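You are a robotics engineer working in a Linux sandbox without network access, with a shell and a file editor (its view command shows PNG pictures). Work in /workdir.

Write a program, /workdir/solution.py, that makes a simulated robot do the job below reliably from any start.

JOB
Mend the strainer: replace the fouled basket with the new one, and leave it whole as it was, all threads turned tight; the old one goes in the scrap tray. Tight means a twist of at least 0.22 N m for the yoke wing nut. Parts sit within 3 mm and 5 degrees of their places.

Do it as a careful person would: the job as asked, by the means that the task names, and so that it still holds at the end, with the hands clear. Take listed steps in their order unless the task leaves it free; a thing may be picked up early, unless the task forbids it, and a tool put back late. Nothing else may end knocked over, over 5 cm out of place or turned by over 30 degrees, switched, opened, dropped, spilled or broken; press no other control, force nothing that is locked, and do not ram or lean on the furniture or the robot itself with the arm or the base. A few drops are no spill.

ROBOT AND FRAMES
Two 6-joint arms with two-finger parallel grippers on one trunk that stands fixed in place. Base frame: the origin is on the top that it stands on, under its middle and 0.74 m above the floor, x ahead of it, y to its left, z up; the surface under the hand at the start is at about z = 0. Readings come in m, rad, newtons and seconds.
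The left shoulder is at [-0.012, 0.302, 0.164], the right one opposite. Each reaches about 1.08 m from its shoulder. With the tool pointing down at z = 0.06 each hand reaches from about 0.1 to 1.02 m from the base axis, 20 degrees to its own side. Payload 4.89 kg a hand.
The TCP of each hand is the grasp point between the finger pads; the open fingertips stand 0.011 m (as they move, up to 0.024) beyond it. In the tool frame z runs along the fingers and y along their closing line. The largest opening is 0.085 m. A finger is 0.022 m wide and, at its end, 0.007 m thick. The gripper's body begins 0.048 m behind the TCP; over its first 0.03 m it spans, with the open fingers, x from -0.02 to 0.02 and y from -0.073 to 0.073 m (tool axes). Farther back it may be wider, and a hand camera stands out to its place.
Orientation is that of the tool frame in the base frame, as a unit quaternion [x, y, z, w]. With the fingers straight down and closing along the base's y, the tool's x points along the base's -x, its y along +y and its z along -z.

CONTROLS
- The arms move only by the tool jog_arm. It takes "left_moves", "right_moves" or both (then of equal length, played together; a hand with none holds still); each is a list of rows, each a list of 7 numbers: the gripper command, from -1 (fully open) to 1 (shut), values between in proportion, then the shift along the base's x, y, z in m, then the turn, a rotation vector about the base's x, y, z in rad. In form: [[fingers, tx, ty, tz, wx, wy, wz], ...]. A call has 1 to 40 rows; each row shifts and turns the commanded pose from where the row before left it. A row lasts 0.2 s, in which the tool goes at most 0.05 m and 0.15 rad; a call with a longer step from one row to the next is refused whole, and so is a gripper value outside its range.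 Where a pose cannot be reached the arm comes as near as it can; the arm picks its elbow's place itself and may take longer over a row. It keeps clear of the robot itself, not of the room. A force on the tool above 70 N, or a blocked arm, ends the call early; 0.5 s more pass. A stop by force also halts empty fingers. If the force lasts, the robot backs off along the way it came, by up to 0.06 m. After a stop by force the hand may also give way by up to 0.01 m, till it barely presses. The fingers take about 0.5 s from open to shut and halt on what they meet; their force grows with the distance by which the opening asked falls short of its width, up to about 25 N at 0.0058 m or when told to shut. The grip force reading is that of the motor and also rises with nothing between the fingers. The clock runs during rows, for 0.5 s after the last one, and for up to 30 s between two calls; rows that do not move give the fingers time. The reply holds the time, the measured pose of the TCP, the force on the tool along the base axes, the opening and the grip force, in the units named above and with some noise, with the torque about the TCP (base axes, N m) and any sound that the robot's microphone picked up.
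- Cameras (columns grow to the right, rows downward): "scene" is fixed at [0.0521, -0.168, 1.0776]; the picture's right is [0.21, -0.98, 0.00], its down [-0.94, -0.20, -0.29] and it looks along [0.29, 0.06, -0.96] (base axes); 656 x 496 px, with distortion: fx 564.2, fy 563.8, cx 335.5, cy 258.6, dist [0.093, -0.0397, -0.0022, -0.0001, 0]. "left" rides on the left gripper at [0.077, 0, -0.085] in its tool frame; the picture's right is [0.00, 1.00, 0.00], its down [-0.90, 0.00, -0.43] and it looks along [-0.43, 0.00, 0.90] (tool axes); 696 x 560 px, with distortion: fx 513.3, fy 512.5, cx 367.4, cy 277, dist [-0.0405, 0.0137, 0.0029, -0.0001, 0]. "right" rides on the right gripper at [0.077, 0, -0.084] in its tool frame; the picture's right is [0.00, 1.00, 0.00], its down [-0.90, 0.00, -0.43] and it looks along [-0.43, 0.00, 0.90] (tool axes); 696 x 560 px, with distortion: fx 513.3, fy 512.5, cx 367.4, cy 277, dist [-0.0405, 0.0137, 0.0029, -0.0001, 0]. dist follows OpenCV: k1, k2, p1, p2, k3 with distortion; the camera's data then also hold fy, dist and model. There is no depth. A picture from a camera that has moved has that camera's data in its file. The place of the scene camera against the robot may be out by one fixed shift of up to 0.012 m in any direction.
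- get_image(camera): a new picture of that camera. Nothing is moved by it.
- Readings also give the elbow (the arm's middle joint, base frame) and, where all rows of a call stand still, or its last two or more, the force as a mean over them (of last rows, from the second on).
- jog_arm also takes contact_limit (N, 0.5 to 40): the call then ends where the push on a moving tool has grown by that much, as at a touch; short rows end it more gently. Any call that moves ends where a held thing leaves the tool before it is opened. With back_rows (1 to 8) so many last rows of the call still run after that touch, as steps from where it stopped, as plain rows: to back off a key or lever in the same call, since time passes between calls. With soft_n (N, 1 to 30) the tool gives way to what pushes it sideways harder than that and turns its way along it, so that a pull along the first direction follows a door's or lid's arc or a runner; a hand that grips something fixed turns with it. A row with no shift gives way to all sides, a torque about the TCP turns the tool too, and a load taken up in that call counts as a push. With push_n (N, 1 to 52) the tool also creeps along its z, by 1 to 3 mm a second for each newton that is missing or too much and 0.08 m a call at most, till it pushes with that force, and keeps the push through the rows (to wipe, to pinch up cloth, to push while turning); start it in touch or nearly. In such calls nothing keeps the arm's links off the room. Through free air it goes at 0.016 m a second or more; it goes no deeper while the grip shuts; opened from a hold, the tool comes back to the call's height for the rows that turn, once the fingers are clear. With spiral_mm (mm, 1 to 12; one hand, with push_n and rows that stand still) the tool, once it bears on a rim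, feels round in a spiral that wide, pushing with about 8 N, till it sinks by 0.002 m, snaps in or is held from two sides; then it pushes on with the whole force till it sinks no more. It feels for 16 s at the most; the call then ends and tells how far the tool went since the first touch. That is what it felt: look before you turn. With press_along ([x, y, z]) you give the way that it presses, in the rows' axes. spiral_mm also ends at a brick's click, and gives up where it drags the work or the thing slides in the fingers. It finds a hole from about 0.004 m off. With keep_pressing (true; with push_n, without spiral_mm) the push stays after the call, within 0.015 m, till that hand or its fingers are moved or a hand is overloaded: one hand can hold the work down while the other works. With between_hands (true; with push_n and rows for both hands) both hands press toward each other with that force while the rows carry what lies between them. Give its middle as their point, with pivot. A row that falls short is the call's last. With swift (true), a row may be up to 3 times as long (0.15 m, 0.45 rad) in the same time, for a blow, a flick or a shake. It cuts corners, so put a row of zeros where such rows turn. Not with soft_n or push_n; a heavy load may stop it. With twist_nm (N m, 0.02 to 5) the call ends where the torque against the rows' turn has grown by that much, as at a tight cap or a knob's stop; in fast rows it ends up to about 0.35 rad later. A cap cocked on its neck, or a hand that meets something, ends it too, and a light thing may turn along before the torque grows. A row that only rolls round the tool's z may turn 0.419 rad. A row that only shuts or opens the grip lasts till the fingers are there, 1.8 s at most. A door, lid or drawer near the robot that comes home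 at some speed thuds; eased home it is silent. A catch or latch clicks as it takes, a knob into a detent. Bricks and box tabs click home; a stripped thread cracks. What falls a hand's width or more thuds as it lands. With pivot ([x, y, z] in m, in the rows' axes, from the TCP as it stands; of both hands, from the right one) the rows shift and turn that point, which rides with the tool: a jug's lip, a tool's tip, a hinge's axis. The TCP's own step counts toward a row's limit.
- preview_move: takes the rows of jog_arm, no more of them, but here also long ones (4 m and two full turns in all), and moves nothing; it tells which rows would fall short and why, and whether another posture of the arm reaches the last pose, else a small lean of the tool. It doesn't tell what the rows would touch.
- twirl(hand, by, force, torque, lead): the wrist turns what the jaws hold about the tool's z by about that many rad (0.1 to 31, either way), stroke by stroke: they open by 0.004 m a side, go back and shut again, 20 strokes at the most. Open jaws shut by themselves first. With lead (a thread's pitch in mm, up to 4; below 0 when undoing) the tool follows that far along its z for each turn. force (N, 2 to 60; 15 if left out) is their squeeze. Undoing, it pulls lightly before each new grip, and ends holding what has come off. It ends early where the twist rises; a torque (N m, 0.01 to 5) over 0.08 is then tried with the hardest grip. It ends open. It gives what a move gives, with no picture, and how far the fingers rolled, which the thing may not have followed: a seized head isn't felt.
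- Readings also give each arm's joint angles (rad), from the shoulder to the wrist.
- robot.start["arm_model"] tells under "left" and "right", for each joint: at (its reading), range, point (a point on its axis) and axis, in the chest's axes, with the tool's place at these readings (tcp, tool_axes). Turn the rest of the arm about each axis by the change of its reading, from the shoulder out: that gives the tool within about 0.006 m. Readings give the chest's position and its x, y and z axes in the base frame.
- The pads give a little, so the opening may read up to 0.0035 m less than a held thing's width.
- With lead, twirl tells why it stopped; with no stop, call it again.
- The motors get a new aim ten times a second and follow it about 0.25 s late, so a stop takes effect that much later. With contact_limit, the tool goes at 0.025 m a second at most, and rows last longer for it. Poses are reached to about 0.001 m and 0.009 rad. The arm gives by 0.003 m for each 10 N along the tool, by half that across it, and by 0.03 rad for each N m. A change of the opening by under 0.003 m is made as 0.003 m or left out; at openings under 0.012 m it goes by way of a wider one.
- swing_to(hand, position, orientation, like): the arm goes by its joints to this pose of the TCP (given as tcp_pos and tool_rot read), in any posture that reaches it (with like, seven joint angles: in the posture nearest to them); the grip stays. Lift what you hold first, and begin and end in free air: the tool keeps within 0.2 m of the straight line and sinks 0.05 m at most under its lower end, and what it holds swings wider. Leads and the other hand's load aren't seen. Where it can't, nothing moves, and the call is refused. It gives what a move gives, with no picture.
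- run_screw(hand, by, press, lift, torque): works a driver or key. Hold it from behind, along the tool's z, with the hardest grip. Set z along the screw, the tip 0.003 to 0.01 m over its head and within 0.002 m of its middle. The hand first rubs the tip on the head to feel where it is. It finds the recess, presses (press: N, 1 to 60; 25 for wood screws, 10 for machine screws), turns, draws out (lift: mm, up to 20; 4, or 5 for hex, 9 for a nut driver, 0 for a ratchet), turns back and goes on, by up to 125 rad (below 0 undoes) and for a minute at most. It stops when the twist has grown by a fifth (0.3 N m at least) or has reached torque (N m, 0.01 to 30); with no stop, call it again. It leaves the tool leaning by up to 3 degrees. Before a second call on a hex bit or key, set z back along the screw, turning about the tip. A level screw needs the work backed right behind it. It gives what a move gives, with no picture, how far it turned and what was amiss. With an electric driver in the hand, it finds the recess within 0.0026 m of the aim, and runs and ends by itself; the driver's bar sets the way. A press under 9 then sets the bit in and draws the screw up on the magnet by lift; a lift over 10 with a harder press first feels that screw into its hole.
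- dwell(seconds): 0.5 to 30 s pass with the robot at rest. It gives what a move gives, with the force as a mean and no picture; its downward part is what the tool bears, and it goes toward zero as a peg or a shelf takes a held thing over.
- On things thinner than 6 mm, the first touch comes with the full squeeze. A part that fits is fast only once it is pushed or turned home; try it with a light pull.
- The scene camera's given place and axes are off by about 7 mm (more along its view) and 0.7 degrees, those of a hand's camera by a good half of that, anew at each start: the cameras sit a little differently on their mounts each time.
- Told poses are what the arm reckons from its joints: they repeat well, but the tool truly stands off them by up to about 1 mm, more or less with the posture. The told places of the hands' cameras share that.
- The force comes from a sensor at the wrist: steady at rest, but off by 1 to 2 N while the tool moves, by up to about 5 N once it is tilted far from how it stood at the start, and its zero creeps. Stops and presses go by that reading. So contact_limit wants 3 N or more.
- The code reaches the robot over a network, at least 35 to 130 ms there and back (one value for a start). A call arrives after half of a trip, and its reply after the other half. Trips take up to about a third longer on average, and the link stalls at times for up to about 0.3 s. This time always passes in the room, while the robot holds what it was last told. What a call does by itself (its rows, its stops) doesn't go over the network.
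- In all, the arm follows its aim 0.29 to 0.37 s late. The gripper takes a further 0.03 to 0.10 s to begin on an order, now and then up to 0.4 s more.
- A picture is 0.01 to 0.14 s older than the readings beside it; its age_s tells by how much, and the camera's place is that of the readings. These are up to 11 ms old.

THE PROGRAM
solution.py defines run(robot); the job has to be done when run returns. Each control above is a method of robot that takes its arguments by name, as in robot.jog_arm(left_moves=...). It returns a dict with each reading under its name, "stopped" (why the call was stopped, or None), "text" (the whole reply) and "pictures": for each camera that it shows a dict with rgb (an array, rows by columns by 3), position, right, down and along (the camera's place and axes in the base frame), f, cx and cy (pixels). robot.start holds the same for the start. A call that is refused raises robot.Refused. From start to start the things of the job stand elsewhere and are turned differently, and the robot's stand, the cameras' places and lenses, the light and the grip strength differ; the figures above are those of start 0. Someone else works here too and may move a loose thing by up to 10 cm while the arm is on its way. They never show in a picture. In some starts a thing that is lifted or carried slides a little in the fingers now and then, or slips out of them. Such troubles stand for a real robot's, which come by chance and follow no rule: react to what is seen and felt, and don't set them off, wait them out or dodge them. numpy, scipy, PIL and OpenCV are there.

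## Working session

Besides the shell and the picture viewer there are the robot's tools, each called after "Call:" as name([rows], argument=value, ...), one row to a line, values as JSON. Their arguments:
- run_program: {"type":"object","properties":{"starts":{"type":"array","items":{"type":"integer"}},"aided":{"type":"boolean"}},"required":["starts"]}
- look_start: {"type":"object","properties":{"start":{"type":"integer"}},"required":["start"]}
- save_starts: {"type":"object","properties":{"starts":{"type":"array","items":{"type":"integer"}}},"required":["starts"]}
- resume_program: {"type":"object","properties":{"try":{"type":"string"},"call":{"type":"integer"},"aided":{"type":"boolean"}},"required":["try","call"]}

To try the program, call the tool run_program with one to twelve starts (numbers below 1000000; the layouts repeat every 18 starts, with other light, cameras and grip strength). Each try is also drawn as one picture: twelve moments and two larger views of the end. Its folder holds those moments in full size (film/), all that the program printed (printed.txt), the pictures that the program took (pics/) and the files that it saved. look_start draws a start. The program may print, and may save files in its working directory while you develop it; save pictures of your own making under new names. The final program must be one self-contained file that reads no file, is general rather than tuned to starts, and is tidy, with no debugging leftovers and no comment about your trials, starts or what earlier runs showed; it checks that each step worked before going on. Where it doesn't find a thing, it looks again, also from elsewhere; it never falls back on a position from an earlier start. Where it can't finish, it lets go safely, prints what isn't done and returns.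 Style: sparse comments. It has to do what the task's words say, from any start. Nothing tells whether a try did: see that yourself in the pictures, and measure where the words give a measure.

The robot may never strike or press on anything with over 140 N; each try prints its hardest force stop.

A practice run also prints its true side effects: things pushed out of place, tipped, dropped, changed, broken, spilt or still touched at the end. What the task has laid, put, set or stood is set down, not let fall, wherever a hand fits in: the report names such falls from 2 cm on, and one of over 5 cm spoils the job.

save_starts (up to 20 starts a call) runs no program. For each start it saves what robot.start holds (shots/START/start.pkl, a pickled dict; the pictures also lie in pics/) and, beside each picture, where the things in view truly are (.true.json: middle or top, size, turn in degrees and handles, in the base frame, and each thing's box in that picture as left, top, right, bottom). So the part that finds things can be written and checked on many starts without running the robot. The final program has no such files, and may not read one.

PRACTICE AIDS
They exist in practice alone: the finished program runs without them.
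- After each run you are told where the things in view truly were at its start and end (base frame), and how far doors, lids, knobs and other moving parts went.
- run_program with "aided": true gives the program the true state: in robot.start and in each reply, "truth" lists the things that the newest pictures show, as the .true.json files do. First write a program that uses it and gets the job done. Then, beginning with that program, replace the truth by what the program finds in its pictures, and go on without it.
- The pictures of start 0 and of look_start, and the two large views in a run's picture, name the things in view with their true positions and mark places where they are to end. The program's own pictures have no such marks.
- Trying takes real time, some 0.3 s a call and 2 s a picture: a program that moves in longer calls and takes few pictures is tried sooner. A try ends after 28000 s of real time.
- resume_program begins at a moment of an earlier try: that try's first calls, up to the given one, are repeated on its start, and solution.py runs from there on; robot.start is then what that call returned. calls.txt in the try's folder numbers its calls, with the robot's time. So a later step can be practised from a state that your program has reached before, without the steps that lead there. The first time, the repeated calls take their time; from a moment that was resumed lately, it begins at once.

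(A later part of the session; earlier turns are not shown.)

```bash
cd /workdir && ls && wc -l src/* && cat src/a_vision.py
```

```text
build.py
dev
pics
runs
shots
solution.py
src
start0
  383 src/a_vision.py
  118 src/b_arm.py
  524 src/c_job.py
   84 src/z_dev.py
   26 src/zz_extra.py
 1135 total
"""Mends the strainer: opens it, swaps the basket, closes it and tightens both wing nuts.

The right hand does the work. Every part is located by fitting its shape to the hand camera's pictures.
"""
from functools import cached_property

import cv2
import numpy as np
from scipy.spatial import ConvexHull
from scipy.spatial.transform import Rotation as Rot

MM = 0.001
PI = np.pi
UP = np.array([0.0, 0.0, 1.0])
DOWN = np.diag([-1.0, 1.0, -1.0])
TABLE, STEEL, BRONZE, BRASS, RED, GRIME = range(6)


def turn(*vector):
    return Rot.from_rotvec(np.ravel(vector)).as_matrix()


def rotvec(matrix):
    return Rot.from_matrix(matrix).as_rotvec()


def wrap(angle, period=2 * PI):
    return (angle + period / 2) % period - period / 2


def heading(vector):
    return np.arctan2(vector[1], vector[0])


def norm(vector):
    return np.linalg.norm(vector, axis=-1)


def spread(weights, count):
    """Indices drawn evenly in proportion to the weights."""
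    total = np.cumsum(weights)
    return np.searchsorted(total, (np.arange(count) + 0.5) / count * total[-1])


# ---------------------------------------------------------------- shapes (mm)

def lathe(*profile, x=0.0, sides=48):
    a = np.arange(sides) * 2 * PI / sides
    return np.vstack([np.c_[x + r * np.cos(a), r * np.sin(a), np.full(sides, z)] for r, z in profile])


def box(xs, ys, zs):
    return np.array([(x, y, z) for x in xs for y in ys for z in zs], float)


class Shape:
    """Convex solids, as (colour, corners), with points sampled on their edges and faces.

    rings are further edges (x, radius, z, facing up or down); hidden solids only block the view."""

    def __init__(self, solids=(), rings=(), hidden=(), step=2.0):
        self.solids = solids
        edges, planes, skin, colours = [], [], [np.zeros((0, 3))], []
        rng = np.random.default_rng(0)
        for i, (colour, corners) in enumerate([*solids, *((None, h) for h in hidden)]):
            hull = ConvexHull(corners)
            planes.append(np.unique(hull.equations.round(5), axis=0) * [1, 1, 1, MM])
            normals = hull.equations[:, :3]
            for face, corner in np.argwhere(hull.neighbors > np.arange(len(normals))[:, None]):
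                pair = normals[[face, hull.neighbors[face, corner]]]
                if i < len(solids) and pair[0] @ pair[1] < 0.9999:
                    edges.append([*corners[np.delete(hull.simplices[face], corner)], *pair])
            if colour is not None:
                faces = corners[hull.simplices]
                area = norm(np.cross(faces[:, 1] - faces[:, 0], faces[:, 2] - faces[:, 0]))
                faces = faces[spread(area, int(hull.area / (3 * step) ** 2) + 1)]
                skin.append((faces * rng.dirichlet([1, 1, 1], len(faces))[..., None]).sum(1))
                colours += [colour] * len(faces)
        for x, radius, z, facing in rings:
            ring = lathe((radius, z), x=x)
            edges += [[a, b, facing * UP, facing * UP] for a, b in zip(ring, np.roll(ring, 1, 0))]
        self.corners = np.vstack([*(corners for _, corners in solids), *hidden]) * MM
        self.middle = (self.corners.min(0) + self.corners.max(0)) / 2
        self.planes = np.vstack(planes)
        self.first_plane = np.cumsum([0] + [len(p) for p in planes[:-1]])
        self.skin, self.colours = np.vstack(skin) * MM, np.array(colours, int)
        a, b, n1, n2 = np.reshape(edges, (-1, 4, 3)).transpose(1, 0, 2)
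        length = norm(b - a)
        count = np.maximum(1, np.round(length / step)).astype(int)
        edge = np.repeat(np.arange(len(a)), count)
        along = (np.arange(len(edge)) - (np.cumsum(count) - count)[edge] + 0.5) / count[edge]
        self.points = (a[edge] + (b - a)[edge] * along[:, None]) * MM
        self.strokes = ((b - a) / count[:, None])[edge] * MM
        self.faces = np.stack([n1[edge], n2[edge]])
        bend = (n1 * n2).sum(1)
        self.sharp = ((bend < 0.9) | (bend > 0.9999))[edge]

    def blocks(self, eye, points):
        """Which rays from the eye to the points pass through the shape, in its own frame."""
        start = self.planes[:, :3] @ eye + self.planes[:, 3] + 0.15 * MM
        slope = (points - eye) @ self.planes[:, :3].T + 1e-12
        t = -start / slope
        enter = np.maximum.reduceat(np.where(slope < 0, t, 0), self.first_plane, axis=1)
        leave = np.minimum.reduceat(np.where(slope > 0, t, 1), self.first_plane, axis=1)
        return (enter < np.minimum(leave, 1)).any(1)


class Body:
    """A shape at a pose. play: how far a fit may shift (m) and turn (rad) it along its own axes."""

    def __init__(self, shape, p, R=np.eye(3), play=np.zeros(6)):
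        self.shape, self.p, self.R, self.play = shape, np.array(p, float), np.array(R), np.array(play, float)
        self.score = self.seen = 0.0

    @property
    def yaw(self):
        return heading(self.R[:, 0])

    @property
    def middle(self):
        return self.world(self.shape.middle)

    @property
    def tilt(self):
        return np.arccos(np.clip(self.R[2, 2], -1, 1))

    def world(self, points):
        return np.asarray(points) @ self.R.T + self.p

    def local(self, points):
        return (np.asarray(points) - self.p) @ self.R

    def moved(self, shift=0.0, spin=np.eye(3)):
        """A copy, turned about its middle and shifted."""
        R = spin @ self.R
        return Body(self.shape, self.middle + shift - R @ self.shape.middle, R, self.play)


STUD_X, STUD_TOP = 58, 188
WING = np.array([(x, y, z) for y in (-2.3, 2.3)
                 for x, z in ((7, 1.5), (19.3, 10.4), (20.8, 19), (18.1, 23), (12.5, 23), (7, 12))])
NUT = Shape([(BRASS, lathe((9, 0), (9, 11.7))), (BRASS, WING), (BRASS, WING * [-1, 1, 1])],
            [(0, 4.4, 11.7, 1), (0, 4.4, 0, -1)], step=1.0)
YOKE = Shape([(STEEL, box((-72, 72), (-11, 11), (0, 11.8)))],
             [(x, 5.1, z, facing) for x in (-STUD_X, STUD_X) for z, facing in ((11.8, 1), (0, -1))], step=1.5)
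LID = Shape([(BRONZE, lathe((44, 6), (44, 12.5))), (BRONZE, lathe((24, 35), (24, 38.5), (22.6, 40)))],
            hidden=[lathe((22, 12), (22, 35), sides=16), lathe((30.5, 0), (30.5, 6), sides=16)])
TAB = box((-13, 13), (-3.6, 3.6), (90, 120.7))
BASKET = Shape([(STEEL, lathe((28.3, 0), (28.3, 85))), (STEEL, lathe((28.8, 85), (28.8, 90))), (STEEL, TAB),
                (None, box((-26, 26), (-4, 4), (88, 90)))], [(0, 26, 90, 1)])
FOULED = Shape([(colour and GRIME, corners) for colour, corners in BASKET.solids], [(0, 26, 90, 1)])
STUD = Shape([(None, lathe((4, 159), (4, STUD_TOP - 1), (3.1, STUD_TOP), sides=24))], step=1.0)
POT = Shape([(None, box((-100, 100), (-65, 65), (0, 12))), (BRONZE, lathe((50, 12), (50, 20.5))),
             (BRONZE, lathe((44.2, 113.5), (44.2, 124.6)))]
            + [(None, corners + [x, 0, 0]) for x in (-STUD_X, STUD_X)
               for corners in (STUD.solids[0][1], lathe((7, 110), (7, 159), sides=24))],
            [(0, 32, 124.6, 1)],
            [lathe((37, 20), (37, 114), sides=16), box((-85, 85), (-13, 13), (45, 110))], step=3.0)
BORE = Shape(hidden=[box((32, 44), (-12, 12), (20, 124.6)) @ turn(0, 0, a) for a in np.arange(12) * PI / 6])
TRAY = Shape([(RED, box((-85, 85), (-75, 75), (0, 30)))], step=4.0)
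STRAINER = Shape([*POT.solids, *((colour, corners + [x, 0, z]) for shape, x, z in (
    (LID, 0, 119), (YOKE, 0, 159), (NUT, STUD_X, 171), (NUT, -STUD_X, 171)) for colour, corners in shape.solids)],
    hidden=[lathe((37, 20), (37, 114), sides=16)], step=3.0)


def fingertip(width):
    """How far the fingers reach beyond the TCP at this opening."""
    return np.interp(width, [0.020, 0.042, 0.060, 0.085], [0.0245, 0.0227, 0.0195, 0.011])


def fingers(width):
    y, tip = width / 2 / MM, fingertip(width) / MM
    finger = [box((-11.5, 11.5), (y - 0.3, y + 8.5), (tip - 39, tip + 0.5)),
              np.vstack([box((-10, 10), (y + 7, y + 13), [tip - 5]),
                         box((-16, 16), (y + 5, y + 22), (tip - 38, tip - 60))]),
              np.vstack([box((-21, 21), (y + 4, y + 22), [tip - 42]),
                         box((-21, 21), (y / 2 + 4, y / 2 + 55), [-65])])]
    return Shape(hidden=[corners * [1, side, 1] for corners in finger for side in (1, -1)])


# ---------------------------------------------------------------- seeing

class Camera:
    """What is learnt about the hand camera: the error of its told place, and the table's colour in it."""

    def __init__(self):
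        self.error = np.zeros(6)
        self.table = None


class View:
    def __init__(self, picture, camera, hand):
        self.camera, self.hand, self.rgb = camera, hand, picture['rgb']
        self.told_p = np.array(picture['position'])
        self.told_R = turn(rotvec(np.column_stack([picture[axis] for axis in ('right', 'down', 'along')])))
        self.focal = np.array([picture['f'], picture.get('fy', picture['f'])])
        self.centre = np.array([picture['cx'], picture['cy']])
        self.dist = np.array(picture.get('dist', np.zeros(5)), float)
        self.size = np.array(self.rgb.shape[1::-1])
        r, g, b = cv2.split(self.rgb.astype(np.float32) * np.float32(120 / max(np.median(self.rgb), 20)))
        layers = [cv2.GaussianBlur(c, (0, 0), blur) for c, blur in (((r + g + b) / 3, 0.7), (r - b, 1), (r - g, 1))]
        self.gradient = [cv2.merge([cv2.Scharr(c, cv2.CV_32F, dx, 1 - dx, scale=1 / 32) for c in layers])
                         for dx in (1, 0)]
        r, g, b = cv2.split(np.log(cv2.GaussianBlur(self.rgb.astype(np.float32), (0, 0), 1.5) + 6))
        self.chroma = np.dstack([r - b, r - g])

    @property
    def p(self):
        return self.told_p + self.told_R @ self.camera.error[:3]

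    @property
    def R(self):
        return self.told_R @ turn(self.camera.error[3:])

    @cached_property
    def colours(self):
        """One mask for each of the named colours, judged against the table's."""
        warm, red = np.moveaxis(self.chroma - self.camera.table, 2, 0)
        return np.stack([(abs(warm) < 0.13) & (abs(red) < 0.06),
                         (warm < -0.09) & (warm > -0.55),
                         (warm > 0.25) & (red > 0.28 * warm) & (red < 0.65 * warm),
                         (warm > 0.3) & (red < 0.4 * warm),
                         (red > 0.35) & (red > 0.8 * warm),
                         (warm > -0.3) & (red < 0.4) & (self.rgb.mean(2) < 0.65 * np.median(self.rgb))])

    @cached_property
    def lines(self):
        """For eight directions, whether an edge with that normal runs near each pixel."""
        maps = []
        for a in np.arange(8) * PI / 8:
            strength, aligned = across(*self.gradient, np.float32(np.cos(a)), np.float32(np.sin(a)))
            maps.append(cv2.dilate(clearness(strength, aligned), np.ones((5, 5))))
        return np.stack([cv2.blur(maps[i] * (1 - 0.6 * maps[i - 4]), (5, 5)) for i in range(8)])

    def project(self, points):
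        c = (points - self.p) @ self.R
        x, y = np.moveaxis(np.clip(c[..., :2] / np.maximum(c[..., 2:], 0.01), -1.2, 1.2), -1, 0)
        k1, k2, p1, p2, k3 = self.dist
        r2 = x * x + y * y
        radial = 1 + r2 * (k1 + r2 * (k2 + r2 * k3))
        return self.centre + self.focal * np.stack([x * radial + 2 * p1 * x * y + p2 * (r2 + 2 * x * x),
                                                    y * radial + 2 * p2 * x * y + p1 * (r2 + 2 * y * y)], -1)

    def inside(self, pixels):
        return ((pixels > 4) & (pixels < self.size - 5)).all(-1)

    def sample(self, maps, layers, pixels, outside=0.0):
        x, y = np.moveaxis(np.clip(pixels + 0.5, 0, self.size - 1).astype(int), -1, 0)
        return np.where(self.inside(pixels), maps[layers, y, x], outside)

    def visible(self, points, bodies):
        """Indices of the points that none of the bodies hides."""
        index = np.arange(len(points))
        for body in bodies:
            index = index[~body.shape.blocks(body.local(self.p), body.local(points[index]))]
        return index

    def edges(self, body, others):
        """The body's unhidden edge points: own coordinates, pixel, normal in the picture, length in pixels."""
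        shape = body.shape
        front = ((body.local(self.p) - shape.points) * shape.faces).sum(2) > 0
        index = np.flatnonzero((front[0] != front[1]) | (shape.sharp & front[0]))
        index = index[self.visible(body.world(shape.points[index]), {body, *others})]
        points = shape.points[index]
        pixels = self.project(body.world(points))
        stroke = self.project(body.world(points + shape.strokes[index])) - pixels
        length = norm(stroke) + 1e-9
        return points, pixels, stroke[:, ::-1] * [1, -1] / length[:, None], length

    def match(self, pixels, normals, reach):
        """Offset along each normal to the picture's edges near it, and how sure that is."""
        t = np.arange(-int(2.5 * reach + 2), int(2.5 * reach + 2) + 1)
        at = (pixels[:, None] + normals[:, None] * t[:, None]).astype(np.float32)
        strength, aligned = across(*(cv2.remap(g, at, None, cv2.INTER_CUBIC) for g in self.gradient),
                                   normals[:, :1, None], normals[:, 1:, None])
        left, mid, right = strength[:, :-2], strength[:, 1:-1], strength[:, 2:]
        peak = (mid > left) & (mid >= right)
        offset = t[1:-1] + 0.5 * peak * (left - right) / np.minimum(left - 2 * mid + right, -1e-6)
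        weight = peak * clearness(mid, aligned[:, 1:-1]) * np.exp(-0.5 * (offset / reach) ** 2)
        return (weight * offset).sum(1) / (weight.sum(1) + 1e-6), weight.max(1)

    def tint(self, body, others=()):
        """The share of the body's visible surface that has the right colour."""
        points = body.world(body.shape.skin)
        index = self.visible(points, {body, self.hand, *others})
        pixels = self.project(points[index])
        return self.sample(self.colours, body.shape.colours[index], pixels).sum() / (self.inside(pixels).sum() + 2)


def across(gx, gy, nx, ny):
    """The colour gradient along a normal, and the share of the whole gradient that this is."""
    square = ((gx * nx + gy * ny) ** 2).sum(-1)
    return np.sqrt(square), square / ((gx * gx + gy * gy).sum(-1) + 1e-6)


def clearness(strength, aligned):
    return strength ** 2 / (strength ** 2 + 16) * aligned ** 4


def refine(views, bodies, others=(), reach=5.0, camera_play=np.zeros(6)):
    """Fits the bodies, and with camera_play the camera's error, to the edges in the views."""
    camera = views[0].camera
    play = np.concatenate([*(body.play for body in bodies), camera_play])
    free = np.flatnonzero(play)
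    moved = np.zeros(len(play))
    for width in [*np.geomspace(reach, 1, 7), 1, 1]:
        H, g = np.zeros((len(play), len(play))), np.zeros(len(play))
        for i, body in enumerate(bodies):
            found = body.seen = 0.0
            for view in views:
                edges = view.edges(body, [view.hand, *bodies, *others])
                points, pixels, normals, length = (e[view.inside(edges[1])] for e in edges)
                if len(points) < 3:
                    continue
                offset, sure = view.match(pixels, normals, width)
                c = (body.world(points) - view.p) @ view.R
                pull = normals * view.focal / c[:, 2:]
                pull = np.c_[pull, -(pull * c[:, :2]).sum(1) / c[:, 2]]
                own = pull @ view.R.T @ body.R
                J = np.zeros((len(points), len(play)))
                J[:, 6 * i:6 * i + 6] = np.c_[own, np.cross(points, own)]
                J[:, -6:] = -np.c_[pull, np.cross(c, pull)]
                weight = sure * length / (10 * width ** 2)
                H += J.T @ (J * weight[:, None])
                g += J.T @ (weight * offset)
                found, body.seen = found + sure @ length, body.seen + length.sum()
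            body.score = found / (body.seen + 40)
        step = np.zeros(len(play))
        step[free] = np.linalg.solve(H[np.ix_(free, free)] + np.diag(play[free] ** -2),
                                     g[free] - moved[free] / play[free] ** 2)
        moved += step
        camera.error = camera.error + step[-6:]
        for body, change in zip(bodies, step.reshape(-1, 6)):
            body.p, body.R = body.world(change[:3]), body.R @ turn(change[3:])


def search(view, guess, radius, sweep, axis=UP, others=()):
    """The body's best fit within a radius of the guess, across the axis, and turned by up to sweep about it."""
    shape = guess.shape
    pixel = max(view.p[2] - guess.middle[2], 0.08) / view.focal[0]
    plane = np.linalg.svd([axis])[2][1:]
    ticks = np.arange(-int(radius / pixel / 4), int(radius / pixel / 4) + 1) * 4 * pixel
    grid = np.stack(np.meshgrid(ticks, ticks), -1).reshape(-1, 2)
    if radius > 0.03:
        mask = cv2.dilate(view.colours[np.unique(shape.colours)].any(0).astype(np.uint8), np.ones((13, 13)))
        grid = grid[view.sample(mask[None], 0, view.project(guess.middle + grid @ plane)) > 0]
        grid = grid[view.visible(guess.middle + grid @ plane, [view.hand])]
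    arm = norm((guess.world(shape.corners) - guess.middle) @ plane.T).max()
    spins = np.linspace(-sweep, sweep, int(2 * sweep * arm / pixel / 7) + 1)
    tiles = np.round(grid / 0.06)
    hits = []
    for tile in np.unique(tiles, axis=0):
        shifts = grid[(tiles == tile).all(1)]
        centre = shifts.mean(0)
        for group in np.array_split(spins, int(sweep / 0.15) + 1):
            if not len(group):
                continue
            body = guess.moved(centre @ plane, turn(axis * group.mean()))
            points, _, normals, length = view.edges(body, others)
            skin = view.visible(body.world(shape.skin), [body, *others])
            if len(points) < 10 or len(skin) < 3:
                continue
            edge, skin = spread(length, 90), skin[spread(np.ones(len(skin)), 30)]
            points = np.vstack([points[edge], shape.skin[skin]])
            strokes = np.c_[-normals[edge, 1], normals[edge, 0]]
            for spin in group:
                body = guess.moved(centre @ plane, turn(axis * spin))
                at, *nudged = view.project(body.world(points) + np.vstack([np.zeros(3), plane * MM])[:, None])
                pixels = at + np.tensordot(shifts - centre, (nudged - at) / MM, 1)
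                roll = (spin - group.mean()) * (axis @ view.R[:, 2])
                bins = np.round((heading(strokes.T) + PI / 2 + roll) * 8 / PI).astype(int) % 8
                score = (view.sample(view.lines, bins, pixels[:, :90], 0.15).mean(1)
                         * view.sample(view.colours, shape.colours[skin], pixels[:, 90:], 0.4).mean(1))
                hits.append((score.max(), *shifts[score.argmax()], spin))
    hits = np.array(sorted(hits, reverse=True)).reshape(-1, 4)
    fits = []
    while len(hits) and len(fits) < 4:
        body = guess.moved(hits[0, 1:3] @ plane, turn(axis * hits[0, 3]))
        refine([view], [body], others, reach=4)
        body.score *= min(1.0, view.tint(body, others) / 0.7)
        fits.append(body)
        hits = hits[norm((hits[:, 1:] - hits[0, 1:]) * [1, 1, arm]) > 16 * pixel]
    return max(fits, key=lambda body: body.score * body.seen ** 0.25, default=guess.moved())
```

```bash
cd /workdir && cat src/b_arm.py src/c_job.py
```

```text
# ---------------------------------------------------------------- moving

class Trouble(Exception):
    """A step did not work out."""


def pointing(yaw, pitch=0.0):
    return turn(0, 0, yaw) @ turn(0, pitch, 0) @ DOWN


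def yaw_and_lean(R):
    """Splits a tool orientation into a turn about the vertical and a lean (rotation vector) after it."""
    axis = np.cross(-UP, R[:, 2])
    lean = axis / (norm(axis) + 1e-12) * np.arctan2(norm(axis), -R[2, 2])
    return heading((turn(-lean) @ R @ DOWN)[:, 0]), lean


class Arm:
    def __init__(self, robot, side):
        self.robot, self.side, self.now, self.grip = robot, side, robot.start, -1.0
        self.base = np.array(robot.start['arm_model'][side]['point'][0][:2])

    def read(self, name):
        return np.array(self.now[f'{self.side}_{name}'])

    @property
    def p(self):
        return self.read('tcp_pos')

    @property
    def R(self):
        return Rot.from_quat(self.read('tool_rot')).as_matrix()

    @property
    def width(self):
        return float(self.read('width'))

    def shoulder(self, p, R):
        """The first joint's angle at this tool pose."""
        out = (p - 0.242 * R[:, 2])[:2] - self.base
        return heading(out) - np.arcsin(min(1.0, 0.1333 / norm(out)))

    def roll(self, p, R):
        """About the last joint's angle at this tool pose."""
        return wrap(self.shoulder(p, R) - yaw_and_lean(R)[0])

    def row(self, shift=(0, 0, 0), spin=(0, 0, 0)):
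        return [float(x) for x in (self.grip, *shift, *spin)]

    def send(self, rows, **options):
        """Plays the rows and tells why they were stopped, if they were."""
        for i in range(0, len(rows), 40):
            self.now = self.robot.jog_arm(**{f'{self.side}_moves': rows[i:i + 40]}, **options)
            if self.now['stopped']:
                return self.now['stopped']
        return None

    def rows(self, poses, step=0.045, angle=0.14):
        rows, p, R = [], self.p, self.R
        for next_p, next_R in poses:
            shift, spin = next_p - p, rotvec(next_R @ R.T)
            count = int(max(norm(shift) / step, norm(spin) / angle)) + 1
            rows += [self.row(shift / count, spin / count)] * count
            p, R = next_p, next_R
        return rows

    def route(self, p, R, height):
        """Poses to p by way of a height, round the arm's base and the trunk's pole, with the wrist's roll in range."""
        start, end = np.r_[self.p[:2], max(height, self.p[2])], np.r_[p[:2], max(height, p[2])]
        path = np.linspace(start, end, 200)
        for centre, radius in ((self.base, 0.24), (np.zeros(2), 0.21)):
            radius = min(radius, norm(start[:2] - centre), norm(end[:2] - centre))
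            out = path[:, :2] - centre
            path[:, :2] = centre + out * np.maximum(1, radius / norm(out))[:, None]
        run = np.r_[0, np.cumsum(norm(np.diff(path, axis=0)) + 1e-9)]
        (yaw, lean), end_lean = yaw_and_lean(self.R), yaw_and_lean(R)[1]
        joints = self.read('joint angles')
        yaw = joints[0] - joints[6] + wrap(yaw - joints[0] + joints[6])
        end_yaw = self.shoulder(p, R) - self.roll(p, R)
        count = int(max(run[-1] / 0.043, np.hypot(end_yaw - yaw, norm(end_lean - lean)) / 0.135)) + 1
        poses = [(np.array([np.interp(s * run[-1], run, c) for c in path.T]),
                  turn(lean + s * (end_lean - lean)) @ pointing(yaw + s * (end_yaw - yaw)))
                 for s in np.linspace(0, 1, count + 1)]
        return poses[:1] * 2 * bool(start[2] > self.p[2] + 0.02) + poses[1:] + [poses[-1], (p, R)] * bool(end[2] > p[2])

    def reaches(self, poses):
        rows = self.rows(poses, step=1.0, angle=1.0)
        return 'every row is in reach' in self.robot.preview_move(**{f'{self.side}_moves': rows[:40]})['text']

    def move(self, *poses, step=0.045):
        stopped = self.send(self.rows(poses, step) + [self.row()])
        if stopped:
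            raise Trouble(stopped)

    def settle(self, p, R, within=0.25 * MM):
        for _ in range(4):
            if norm((p - self.p)[:2]) < within and abs(p[2] - self.p[2]) < MM and norm(rotvec(R @ self.R.T)) < 0.005:
                break
            self.move((p, R))

    def feel(self, p, limit=4.0):
        """Goes straight to p, or until the tool touches something; tells whether it did."""
        return bool(self.send(self.rows([(p, self.R)], step=0.004), contact_limit=limit))

    def open_to(self, width):
        self.grip = float(np.clip(1 - 2 * width / 0.085, -1, 1))
        return self.row()

    def spin(self, angle, rise=0.0, step=0.4):
        count = int(abs(angle) / step) + 1
        return [self.row((0, 0, rise / count), (0, 0, angle / count))] * count

    def rest(self):
        """Stands still briefly and gives the vertical force and twist on the tool."""
        self.send([self.row()] * 2)
        return self.read('mean force')[2], self.read('moment')[2]


# ---------------------------------------------------------------- the job

CARRY = 0.208
PITCH = 1.25 * MM
THREAD = 8 * MM
TIGHT = 0.42
FLAT = (0.004, 0.004, 0, 0, 0, 0.1)
FOUND = 0.3
SURVEY = [(0.28, -0.30), (0.28, 0.05), (0.30, -0.52), (0.20, -0.12), (0.36, -0.12), (0.22, 0.20)]
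GRIPPER = np.array([(0, 0.05, -0.062, 0.026), (0, -0.05, -0.062, 0.026), (0, 0, -0.08, 0.036), (0, 0, -0.13, 0.045),
                    (0, 0, -0.2, 0.06), (0.08, 0, -0.095, 0.028)])


class Part:
    """A loose part. seat: its place on the pot; entry: the height at which it meets the pot on the way there.

    It is gripped across its y, where it is width wide, with the fingertips tip above its foot."""

    def __init__(self, name, shape, seat, entry, width, opening, tip):
        self.name, self.shape, self.seat = name, shape, np.array(seat) * MM
        self.entry, self.width, self.opening, self.tip = np.array([entry, width, opening, tip]) * MM
        self.body = None
        self.seated = True

    def grasp(self, body, spin, pitch=0.0):
        """The tool pose that grips the part where that body is."""
        R = body.R @ pointing(spin, pitch)
        return body.world(UP * (self.tip + 0.011 * abs(np.sin(pitch)))) - fingertip(self.width) * R[:, 2], R


class Job:
    def __init__(self, robot):
        self.robot, self.arm, self.camera = robot, Arm(robot, 'right'), Camera()
        self.nuts = [Part('wing nut', NUT, (x, 0, 171), STUD_TOP, 18, 56, 2) for x in (STUD_X, -STUD_X)]
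        self.yoke = Part('yoke', YOKE, (0, 0, 159), STUD_TOP, 22, 45, 2)
        self.lid = Part('lid', LID, (0, 0, 119), 125, 48, 70, 20)
        self.old = Part('fouled basket', FOULED, (0, 0, 24), 125, 8, 30, 99)
        self.new = Part('new basket', BASKET, (0, 0, 24), 125, 8, 30, 99)
        self.new.seated = False
        self.parts = [*self.nuts, self.yoke, self.lid, self.old, self.new]
        self.pot = self.tray = self.held = self.in_hand = None
        self.studs = []
        self.grid = np.stack(np.meshgrid(np.arange(0.0, 0.6, 0.005), np.arange(-0.8, 0.4, 0.005), [0]), -1)[:, :, 0]
        self.bare = np.zeros(self.grid.shape[:2], bool)

    # ---- looking

    def look(self):
        arm = self.arm
        picture = self.robot.get_image(camera=arm.side)['pictures'][arm.side]
        if self.held:
            p, R = self.in_hand
            self.held.body = Body(self.held.shape, arm.p + arm.R @ p, arm.R @ R)
        return View(picture, self.camera, Body(fingers(arm.width), arm.p, arm.R))

    def overlook(self, spot):
        """A view straight down on a spot of the table, which also shows where the table is bare."""
        R = pointing(0, np.arctan2(0.43, 0.9))
        self.go(np.r_[spot[:2], 0.45] - R @ [0.077, 0, -0.084], R, 0.085)
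        view = self.look()
        if self.camera.table is None:
            self.camera.table = np.median(view.chroma[:view.size[1] * 2 // 3].reshape(-1, 2), axis=0)
        self.bare |= view.sample(view.colours, TABLE, view.project(self.grid)) > 0
        return view

    def around(self, part=None):
        """The bodies that may hide a part, or with none given the pot."""
        bodies = [other.body for other in self.parts if other is not part and other.body]
        if part and part.seated and part.seat[2] < 0.1:
            return bodies + [Body(BORE, self.pot.p), *self.studs]
        return bodies + [self.pot] * bool(part)

    def seat(self, part):
        """Where the part belongs on the pot."""
        a, b = (stud.p for stud in self.studs)
        if part.entry < 0.15:
            a, b = self.pot.world([(STUD_X * MM, 0, 0), (-STUD_X * MM, 0, 0)])
        p = (a + b) / 2 + (a - b) * part.seat[0] / (2 * STUD_X * MM) + UP * part.seat[2]
        return Body(part.shape, p, turn(0, 0, heading(a - b)), FLAT)

    def place_pot(self, pot):
        for part in self.parts:
            if part.seated and part.body:
                part.body.p, part.body.R = pot.world(self.pot.local(part.body.p)), pot.R @ self.pot.R.T @ part.body.R
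        self.pot = pot
        self.studs = [Body(STUD, pot.world([x * MM, 0, 0]), pot.R, (0.5 * MM, 0.5 * MM, 0, 0, 0, 0))
                      for x in (STUD_X, -STUD_X)]

    def see_pot(self, view):
        pot = self.pot.moved()
        refine([view], [pot], self.around(), reach=3)
        if pot.score < 0.25:
            pot = search(view, self.pot, 0.12, 0.7, others=[self.held.body] if self.held else [])
            if pot.score < 0.25:
                raise Trouble('the pot is not in sight')
        self.place_pot(pot)
        refine([view], self.studs, self.around(), reach=1.5)

    def see(self, view, part, radius):
        """Updates an upright part's pose from a view, looking within a radius if it is not where it was."""
        others = self.around(part)
        body = Body(part.shape, part.body.p, part.body.R, FLAT)
        refine([view], [body], others, reach=4)
        body.score *= min(1.0, view.tint(body, others) / 0.7)
        if body.score < 0.42:
            guess = Body(part.shape, part.body.p, part.body.R, FLAT)
            body = max(body, search(view, guess, radius, 0 if part is self.lid else PI / 2, others=others),
                       key=lambda fit: fit.score)
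        if body.score > FOUND:
            part.body = body
        return body.score > FOUND

    def see_held(self, view):
        """Measures how the held part sits in the fingers."""
        part, arm = self.held, self.arm
        guess = Body(part.shape, part.body.p, part.body.R, (0.003, 0.0005, 0.003, 0.005, 0.05, 0.1))
        body = guess.moved()
        refine([view], [body], reach=5)
        if body.score < 0.42:
            body = max(body, search(view, guess, 0.02, 0.6, arm.R[:, 1]), key=lambda fit: fit.score)
        if body.score < FOUND:
            raise Trouble(f'the {part.name} is not seen in the fingers')
        part.body = body
        self.in_hand = (body.p - arm.p) @ arm.R, arm.R.T @ body.R

    def survey(self):
        """Finds the strainer, the new basket and the tray, and calibrates the camera on the strainer."""
        best = {shape: Body(shape, np.zeros(3)) for shape in (STRAINER, BASKET, TRAY)}
        for i, spot in enumerate(SURVEY):
            view = self.overlook(spot)
            for shape, known in best.items():
                if known.score < 0.45:
                    guess = Body(shape, [*spot, 0], play=(0.01, 0.01, 0.003, 0, 0, 0.2))
                    best[shape] = max(known, search(view, guess, 0.38, PI / 2), key=lambda fit: fit.score)
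            if i >= 2 and min(body.score for body in best.values()) > FOUND:
                break
        else:
            raise Trouble('the strainer, the new basket and the tray were not all found')
        for body in best.values():
            body.p[2] = 0
        self.new.body, self.tray = best[BASKET], best[TRAY]
        self.calibrate(best[STRAINER])

    def calibrate(self, strainer):
        strainer.play = np.array(FLAT)
        views, yaw = [], self.arm.shoulder(strainer.p, DOWN)
        for roll, z in ((2.3, 0.31), (0.77, 0.25), (-0.77, 0.28), (-2.3, 0.24)):
            self.go(strainer.p + UP * z, pointing(yaw - roll))
            views.append(self.look())
        camera_play = np.array([0.003, 0.003, 0.006, 0.006, 0.006, 0.006])
        refine(views, [strainer], reach=14, camera_play=camera_play)
        self.place_pot(Body(POT, strainer.p, strainer.R, FLAT))
        shown = [*self.nuts, self.yoke, self.lid]
        for part in shown:
            part.body = self.seat(part)
        refine(views, [self.pot, *(part.body for part in shown)], reach=4, camera_play=camera_play)
        if min(self.yoke.body.score, self.lid.body.score) < FOUND:
            raise Trouble('the strainer is not where it was seen')
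        self.place_pot(self.pot)

    def find(self, part):
        """Looks down on the part from carrying height, and all over the table if it is not there."""
        spin = min((0, PI), key=lambda s: abs(self.arm.roll(*part.grasp(part.body, s))))
        self.go(np.r_[part.body.p[:2], 0.25], pointing(part.body.yaw + spin), part.opening)
        if self.see(self.look(), part, 0.14):
            return
        for spot in [part.body.p, *SURVEY]:
            if self.see(self.overlook(spot), part, 0.5):
                return
        raise Trouble(f'the {part.name} is not to be found')

    # ---- planning

    def go(self, p, R, opening=None):
        """Travels to a pose above everything, or directly if it is close by."""
        arm = self.arm
        if opening:
            arm.open_to(opening)
        hang = 0.025
        if self.held:
            hang = max(hang, -((self.held.shape.corners @ self.in_hand[1].T + self.in_hand[0]) @ R[2]).min())
        near = norm((p - arm.p)[:2]) < 0.03 and norm(rotvec(R @ arm.R.T)) < 0.3
        arm.move(*([(p, R)] if near else arm.route(p, R, min(CARRY + hang, 0.345))))

    def clearance(self, p, R, part):
        """How far the hand and the shoulder stay from everything but the part."""
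        side = part.opening / 2
        fingers_ = [(0, s * (side + out), z, r) for s in (1, -1) for out, z, r in ((0.002, 0.01, 0.01), (0.012, -0.02, 0.018))]
        balls = np.vstack([GRIPPER, fingers_])
        balls[:, :3] = balls[:, :3] @ R.T + p
        a = self.arm.shoulder(p, R) + PI / 2
        shoulder = [(*self.arm.base + d * np.array([np.cos(a), np.sin(a)]), 0.164, 0.06) for d in (0.09, 0.15)]
        balls = np.vstack([balls, shoulder])
        bodies = [other.body for other in self.parts if other is not part and other.body] + [self.tray, self.pot]
        points = np.vstack([body.world(body.shape.points[::5]) for body in bodies])
        return (norm(points[:, None] - balls[:, :3]) - balls[:, 3]).min()

    def pick(self, poses, part, cost=lambda p, R: 0.0):
        """The index of the best tool pose that is in reach and clear of other things."""
        arm = self.arm

        def rank(i):
            p, R = poses[i]
            crowding = 0 if part.seated else max(0.0, 0.02 - self.clearance(p, R, part))
            return cost(p, R) + 0.1 * abs(arm.roll(p, R)) + 3 * R[:2, 2] @ R[:2, 2] + 150 * crowding

        for i in sorted(range(len(poses)), key=rank):
            p, R = poses[i]
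            if abs(arm.roll(p, R)) < 2.95 and arm.reaches([*arm.route(p + UP * 0.08, R, 0.25)[1::2], (p, R)]):
                return i
        raise Trouble(f'the {part.name} is out of reach')

    def free_spot(self, part):
        """A bare place on the table for the part, with room for the hand."""
        grid = self.grid[..., :2]
        size = 0.5 * np.ptp(part.shape.corners[:, 0])
        room = cv2.distanceTransform(cv2.medianBlur(self.bare.astype(np.uint8), 3), cv2.DIST_L2, 5) * 0.005
        out = grid - self.arm.base
        margins = [room - size - 0.02, norm(grid - self.pot.p[:2]) - 0.16 - size / 2, norm(grid - self.tray.p[:2]) - 0.16,
                   norm(out) - 0.26, norm(grid) - 0.22, 0.43 - grid[..., 0], grid[..., 0] - 0.15]
        for other in self.parts:
            if other is not part and other.body and not other.seated:
                reach = 0.075 + 0.04 * (other.body.middle[2] > 0.04) + 0.05 * (part.shape.middle[2] > 0.04)
                ends = other.body.world(np.outer([-1, 0, 1], [0.05 * (other is self.yoke), 0, 0]))
                margins += [norm(grid - end[:2]) - reach - 0.5 * (size - 0.02) for end in ends]
        merit = np.minimum(np.min(margins, axis=0), 0.012) - 0.02 * norm(grid - self.pot.p[:2])
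        basket = self.new.body.p[:2] - self.arm.base
        if not self.new.seated and part is not self.new and norm(basket) < 0.25:
            swing = heading(out.T).T - np.arcsin(np.minimum(1, 0.1333 / norm(out).clip(0.01))) + PI / 2
            merit -= 0.05 * (swing < heading(basket) + 0.6)
        return self.grid.reshape(-1, 3)[merit.argmax()]

    # ---- gripping and letting go

    def seize(self, part, cost=lambda p, R: 0.0, twist=lambda p, R: 0.0):
        """Closes the fingers on the part."""
        arm = self.arm
        if not part.seated:
            self.find(part)
        elif part.body is None:
            part.body = self.seat(part)
        spins = [PI * k / 4 for k in range(8)] if part is self.lid and not part.seated else [0, PI]
        pitches = [0, 0.4, -0.4, 0.6, -0.6, 0.8, -0.8] if part is self.new and not part.seated else [0]
        choices = [(spin, pitch) for spin in spins for pitch in pitches]
        spin, pitch = choices[self.pick([part.grasp(part.body, *choice) for choice in choices], part, cost)]
        spin += twist(*part.grasp(part.body, spin))
        p, R = part.grasp(part.body, spin, pitch)
        above = UP * max(0.035, (0.21 - p[2]) * part.seated)
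        self.go(p + above, R, part.opening)
        for lower in (True, False):
            view = self.look()
            if part.seated:
                self.see_pot(view)
            was = part.body
            if not self.see(view, part, 0.012 if part.seated else 0.12):
                raise Trouble(f'the {part.name} is not where it was')
            spin -= PI * round(wrap(part.body.yaw - was.yaw) / PI)
            p, R = part.grasp(part.body, spin, pitch)
            if norm((p - arm.p)[:2]) > (0.02 if lower else 0.004) or norm(rotvec(R @ arm.R.T)) > 0.35:
                raise Trouble(f'the {part.name} has moved')
            if lower:
                arm.move((p + above, R))
                if arm.feel(p, 5):
                    raise Trouble(f'the fingers met something beside the {part.name}')
        arm.settle(p, R, 0.4 * MM)
        self.close_on(part)
        self.in_hand = (part.body.p - p) @ R, R.T @ part.body.R
        self.in_hand[0][0] += (p - arm.p) @ R[:, 0]

    def close_on(self, part):
        self.arm.send([self.arm.open_to(0)])
        if abs(self.arm.width - part.width) > 0.004:
            raise Trouble(f'the fingers missed the {part.name}')

    def lift(self, part):
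        """Draws the gripped part off the pot or the table."""
        arm = self.arm
        self.held = part
        way = max(part.entry - part.body.p[2], 0) * part.seated + 0.008
        if arm.feel(arm.p + UP * way, 9 if part in (self.yoke, self.lid) else 6):
            raise Trouble(f'the {part.name} does not come free')
        part.seated = False

    def take(self, part):
        """Picks the part up with the tool upright, first moving it to a better place if need be."""
        self.seize(part)
        self.lift(part)
        if norm(yaw_and_lean(self.arm.R)[1]) > 0.2:
            self.park(part)
            self.seize(part)
            self.lift(part)

    def holding_at(self, body):
        """The tool pose that puts the held part where that body is."""
        p, R = self.in_hand
        return body.p - body.R @ R.T @ p, body.R @ R.T

    def check_grip(self):
        if abs(self.arm.width - self.held.width) > 0.004:
            raise Trouble(f'the {self.held.name} has left the fingers')

    def let_go(self, body):
        """Opens, backs off and checks that the part stays where that body is."""
        arm, part = self.arm, self.held
        arm.send([arm.open_to(part.opening)])
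        self.held, part.body = None, body
        arm.move((arm.p + UP * max(0.04, (0.215 - arm.p[2]) * part.seated), arm.R))
        view = self.look()
        if part.seated:
            self.see_pot(view)
        if not self.see(view, part, 0.02):
            raise Trouble(f'the {part.name} did not stay where it was put')

    def set_down(self, part, spot):
        arm = self.arm
        places = [Body(part.shape, spot, turn(0, 0, yaw)) for yaw in np.arange(12) * PI / 6]
        place = places[self.pick([self.holding_at(body) for body in places], part,
                                 lambda p, R: 0.05 * norm(rotvec(R @ arm.R.T)))]
        p, R = self.holding_at(place)
        self.go(p + UP * 0.05, R)
        self.check_grip()
        self.see_held(self.look())
        p, R = self.holding_at(place)
        arm.move((p + UP * 0.03, R), (p + UP * 0.01, R), step=0.015)
        arm.feel(p - UP * 0.004, 3.5)
        self.check_grip()
        if arm.p[2] > p[2] + 0.004:
            self.bare &= norm(self.grid - spot) > 0.04
            raise Trouble(f'something lies under the {part.name}')
        self.let_go(place)

    def park(self, part):
        self.set_down(part, self.free_spot(part))

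    def fit(self, part):
        """Puts the held part in its place on the pot."""
        arm = self.arm
        spins = np.arange(16) * PI / 8 if part.shape is NUT else (0, PI)
        poses = [self.holding_at(self.seat(part).moved(spin=turn(0, 0, spin))) for spin in spins]
        spin = turn(0, 0, spins[self.pick(poses, part, lambda p, R: (part.shape is NUT) * abs(arm.roll(p, R) + 2.0))])
        rest = part.seat[2] + THREAD * (part.shape is NUT)
        for nudge in ((0, 0), (0, 0), (0.7, 0), (-0.7, 0), (0, 0.7), (0, -0.7)):
            p, R = self.holding_at(self.seat(part).moved(UP * (CARRY - part.seat[2]), spin))
            self.go(p + R @ [-0.012, 0.02, 0], R)
            self.check_grip()
            view = self.look()
            self.see_held(view)
            self.see_pot(view)
            place = self.seat(part).moved(UP * (rest - part.seat[2]), spin)
            p, R = self.holding_at(place)
            p = p + R @ [*nudge, 0] * MM
            if norm((p - arm.p)[:2]) > 0.035:
                continue
            over = p + UP * (part.entry + 0.004 - rest)
            arm.move((np.r_[p[:2], arm.p[2]], R), (np.r_[p[:2], arm.p[2]], R), (over, R), step=0.02)
            arm.settle(over, R)
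            arm.feel(np.r_[arm.p[:2], p[2] - 0.003])
            self.check_grip()
            if arm.p[2] < p[2] + 0.0025:
                part.seated = True
                return self.let_go(place)
            arm.feel(np.r_[arm.p[:2], over[2]], 9)
        raise Trouble(f'the {part.name} does not go into its place')

    # ---- threads

    def regrip(self, nut, angle, z):
        """Opens, turns the wrist back by an angle and grips the nut again."""
        arm = self.arm
        rows = [arm.open_to(nut.opening), *arm.spin(angle), arm.row(np.r_[nut.body.p[:2], z] - arm.p), arm.open_to(0)]
        if arm.send(rows) or abs(arm.width - nut.width) > 0.004:
            raise Trouble('the fingers missed the wing nut')

    def threaded(self):
        """Whether the gripped nut resists a light pull."""
        arm = self.arm
        start = arm.p
        held = arm.feel(start + UP * 0.005, 3.5) and arm.p[2] < start[2] + 0.004
        if held:
            arm.move((start, arm.R))
        return held

    def seize_nut(self, nut, low, high):
        """Grips a nut on its stud with the wrist's roll between low and high; the hub allows a little skew."""
        def excess(p, R):
            roll = self.arm.roll(p, R)
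            return roll - np.clip(roll, low, high)

        self.seize(nut, lambda p, R: 10 * abs(excess(p, R)), excess)

    def unscrew(self, nut):
        arm = self.arm
        self.seize_nut(nut, 0.3, 2.85)
        lowest = nut.seat[2] + nut.tip + fingertip(nut.width)
        for _ in range(24):
            if arm.send(arm.spin(PI, PITCH / 2), twist_nm=1.2):
                raise Trouble('the wing nut does not turn')
            nut.body.p[2] = min(nut.body.p[2] + PITCH / 2, nut.seat[2] + THREAD)
            if nut.body.p[2] > nut.seat[2] + THREAD - 0.2 * MM and not self.threaded():
                return self.lift(nut)
            self.regrip(nut, -PI, lowest + nut.body.p[2] - nut.seat[2])
        raise Trouble('the wing nut does not come off')

    def screw_down(self, nut):
        arm = self.arm
        self.seize_nut(nut, -2.85, -0.3)
        lowest = nut.seat[2] + nut.tip + fingertip(nut.width)
        caught = False
        for _ in range(24):
            left = nut.body.p[2] - nut.seat[2]
            push = [arm.row((0, 0, -MM))] * (not caught)
            if arm.send(push + arm.spin(-PI, -PITCH / 2, 0.4 if left > 1.5 * MM else 0.25), twist_nm=0.15):
                if left > 2.5 * MM:
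                    raise Trouble('the wing nut binds on its thread')
                nut.body.p[2] = nut.seat[2]
                return
            if not caught:
                start = arm.p
                caught = self.threaded()
                if not caught:
                    arm.feel(start)
            nut.body.p[2] = max(nut.body.p[2] - caught * PITCH / 2, nut.seat[2])
            self.regrip(nut, PI, lowest + nut.body.p[2] - nut.seat[2])
        raise Trouble('the wing nut does not run down')

    def tighten(self, nut):
        arm = self.arm
        self.seize_nut(nut, -2.85, 0.3)
        zero = arm.rest()[1]
        while arm.read('joint angles')[6] < 2.9:
            twist = arm.read('moment')[2] - zero
            if twist > TIGHT:
                return
            if arm.send(arm.spin(-np.clip((TIGHT + 0.04 - twist) / 1.6, 0.04, 0.25), step=0.1)):
                break
        raise Trouble('the wing nut does not get tight')

    def leave(self, nut):
        arm = self.arm
        arm.send([arm.open_to(nut.opening)])
        arm.move((arm.p + UP * 0.035, arm.R))
        view = self.look()
        self.see_pot(view)
        if not self.see(view, nut, 0.004):
            raise Trouble('the wing nut is not down on the yoke')

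    # ---- steps

    def remove(self, part):
        if self.held is not part:
            if part.shape is NUT and part.seated:
                self.unscrew(part)
            else:
                self.take(part)
        self.park(part)

    def scrap(self, part):
        if self.held is not part:
            self.take(part)
        self.set_down(part, self.tray.p + UP * 0.004)

    def install(self, part):
        if not part.seated:
            if self.held is not part:
                self.take(part)
            self.fit(part)
        if part.shape is NUT:
            self.screw_down(part)
            self.leave(part)

    def fasten(self, nut):
        self.tighten(nut)
        self.leave(nut)

    def recover(self):
        """Gets the hand clear after a trouble, keeping a part that is still in it."""
        arm = self.arm
        if self.held and abs(arm.width - self.held.width) > 0.004:
            self.held = None
        if not self.held:
            arm.send([arm.open_to(min(arm.width + 0.02, 0.085))])
        if arm.p[2] < 0.25:
            arm.feel(arm.p + UP * 0.04, 12)

    def attempt(self, action, *parts):
        for tries_left in (3, 2, 1, 0):
            try:
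                return action(*parts)
            except (Trouble, self.robot.Refused) as trouble:
                print(f'{action.__name__}: {trouble}')
                self.recover()
                if not tries_left:
                    raise

    def steps(self):
        outer = [*self.nuts, self.yoke, self.lid]
        return [('find the parts', self.survey),
                *((f'take off the {part.name}', self.remove, part) for part in outer),
                ('put the fouled basket in the tray', self.scrap, self.old),
                *((f'put on the {part.name}', self.install, part) for part in [self.new, *outer[::-1]]),
                *(('tighten the wing nut', self.fasten, nut) for nut in self.nuts[::-1])]

    def clear_start(self):
        left = Arm(self.robot, 'left')
        left.move((np.array([0.28, 0.45, 0.34]), left.R))
        self.arm.now = left.now
        self.arm.move((np.minimum(self.arm.p, [0.4, 1, 0.34]), self.arm.R))

    def run(self):
        self.clear_start()
        steps = self.steps()
        try:
            while steps:
                self.attempt(*steps[0][1:])
                steps.pop(0)
        except (Trouble, self.robot.Refused):
            print('Not done:', '; '.join(step[0] for step in steps))
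        self.arm.move((np.r_[self.arm.p[:2], 0.33], self.arm.R))


def run(robot):
    Job(robot).run()
```

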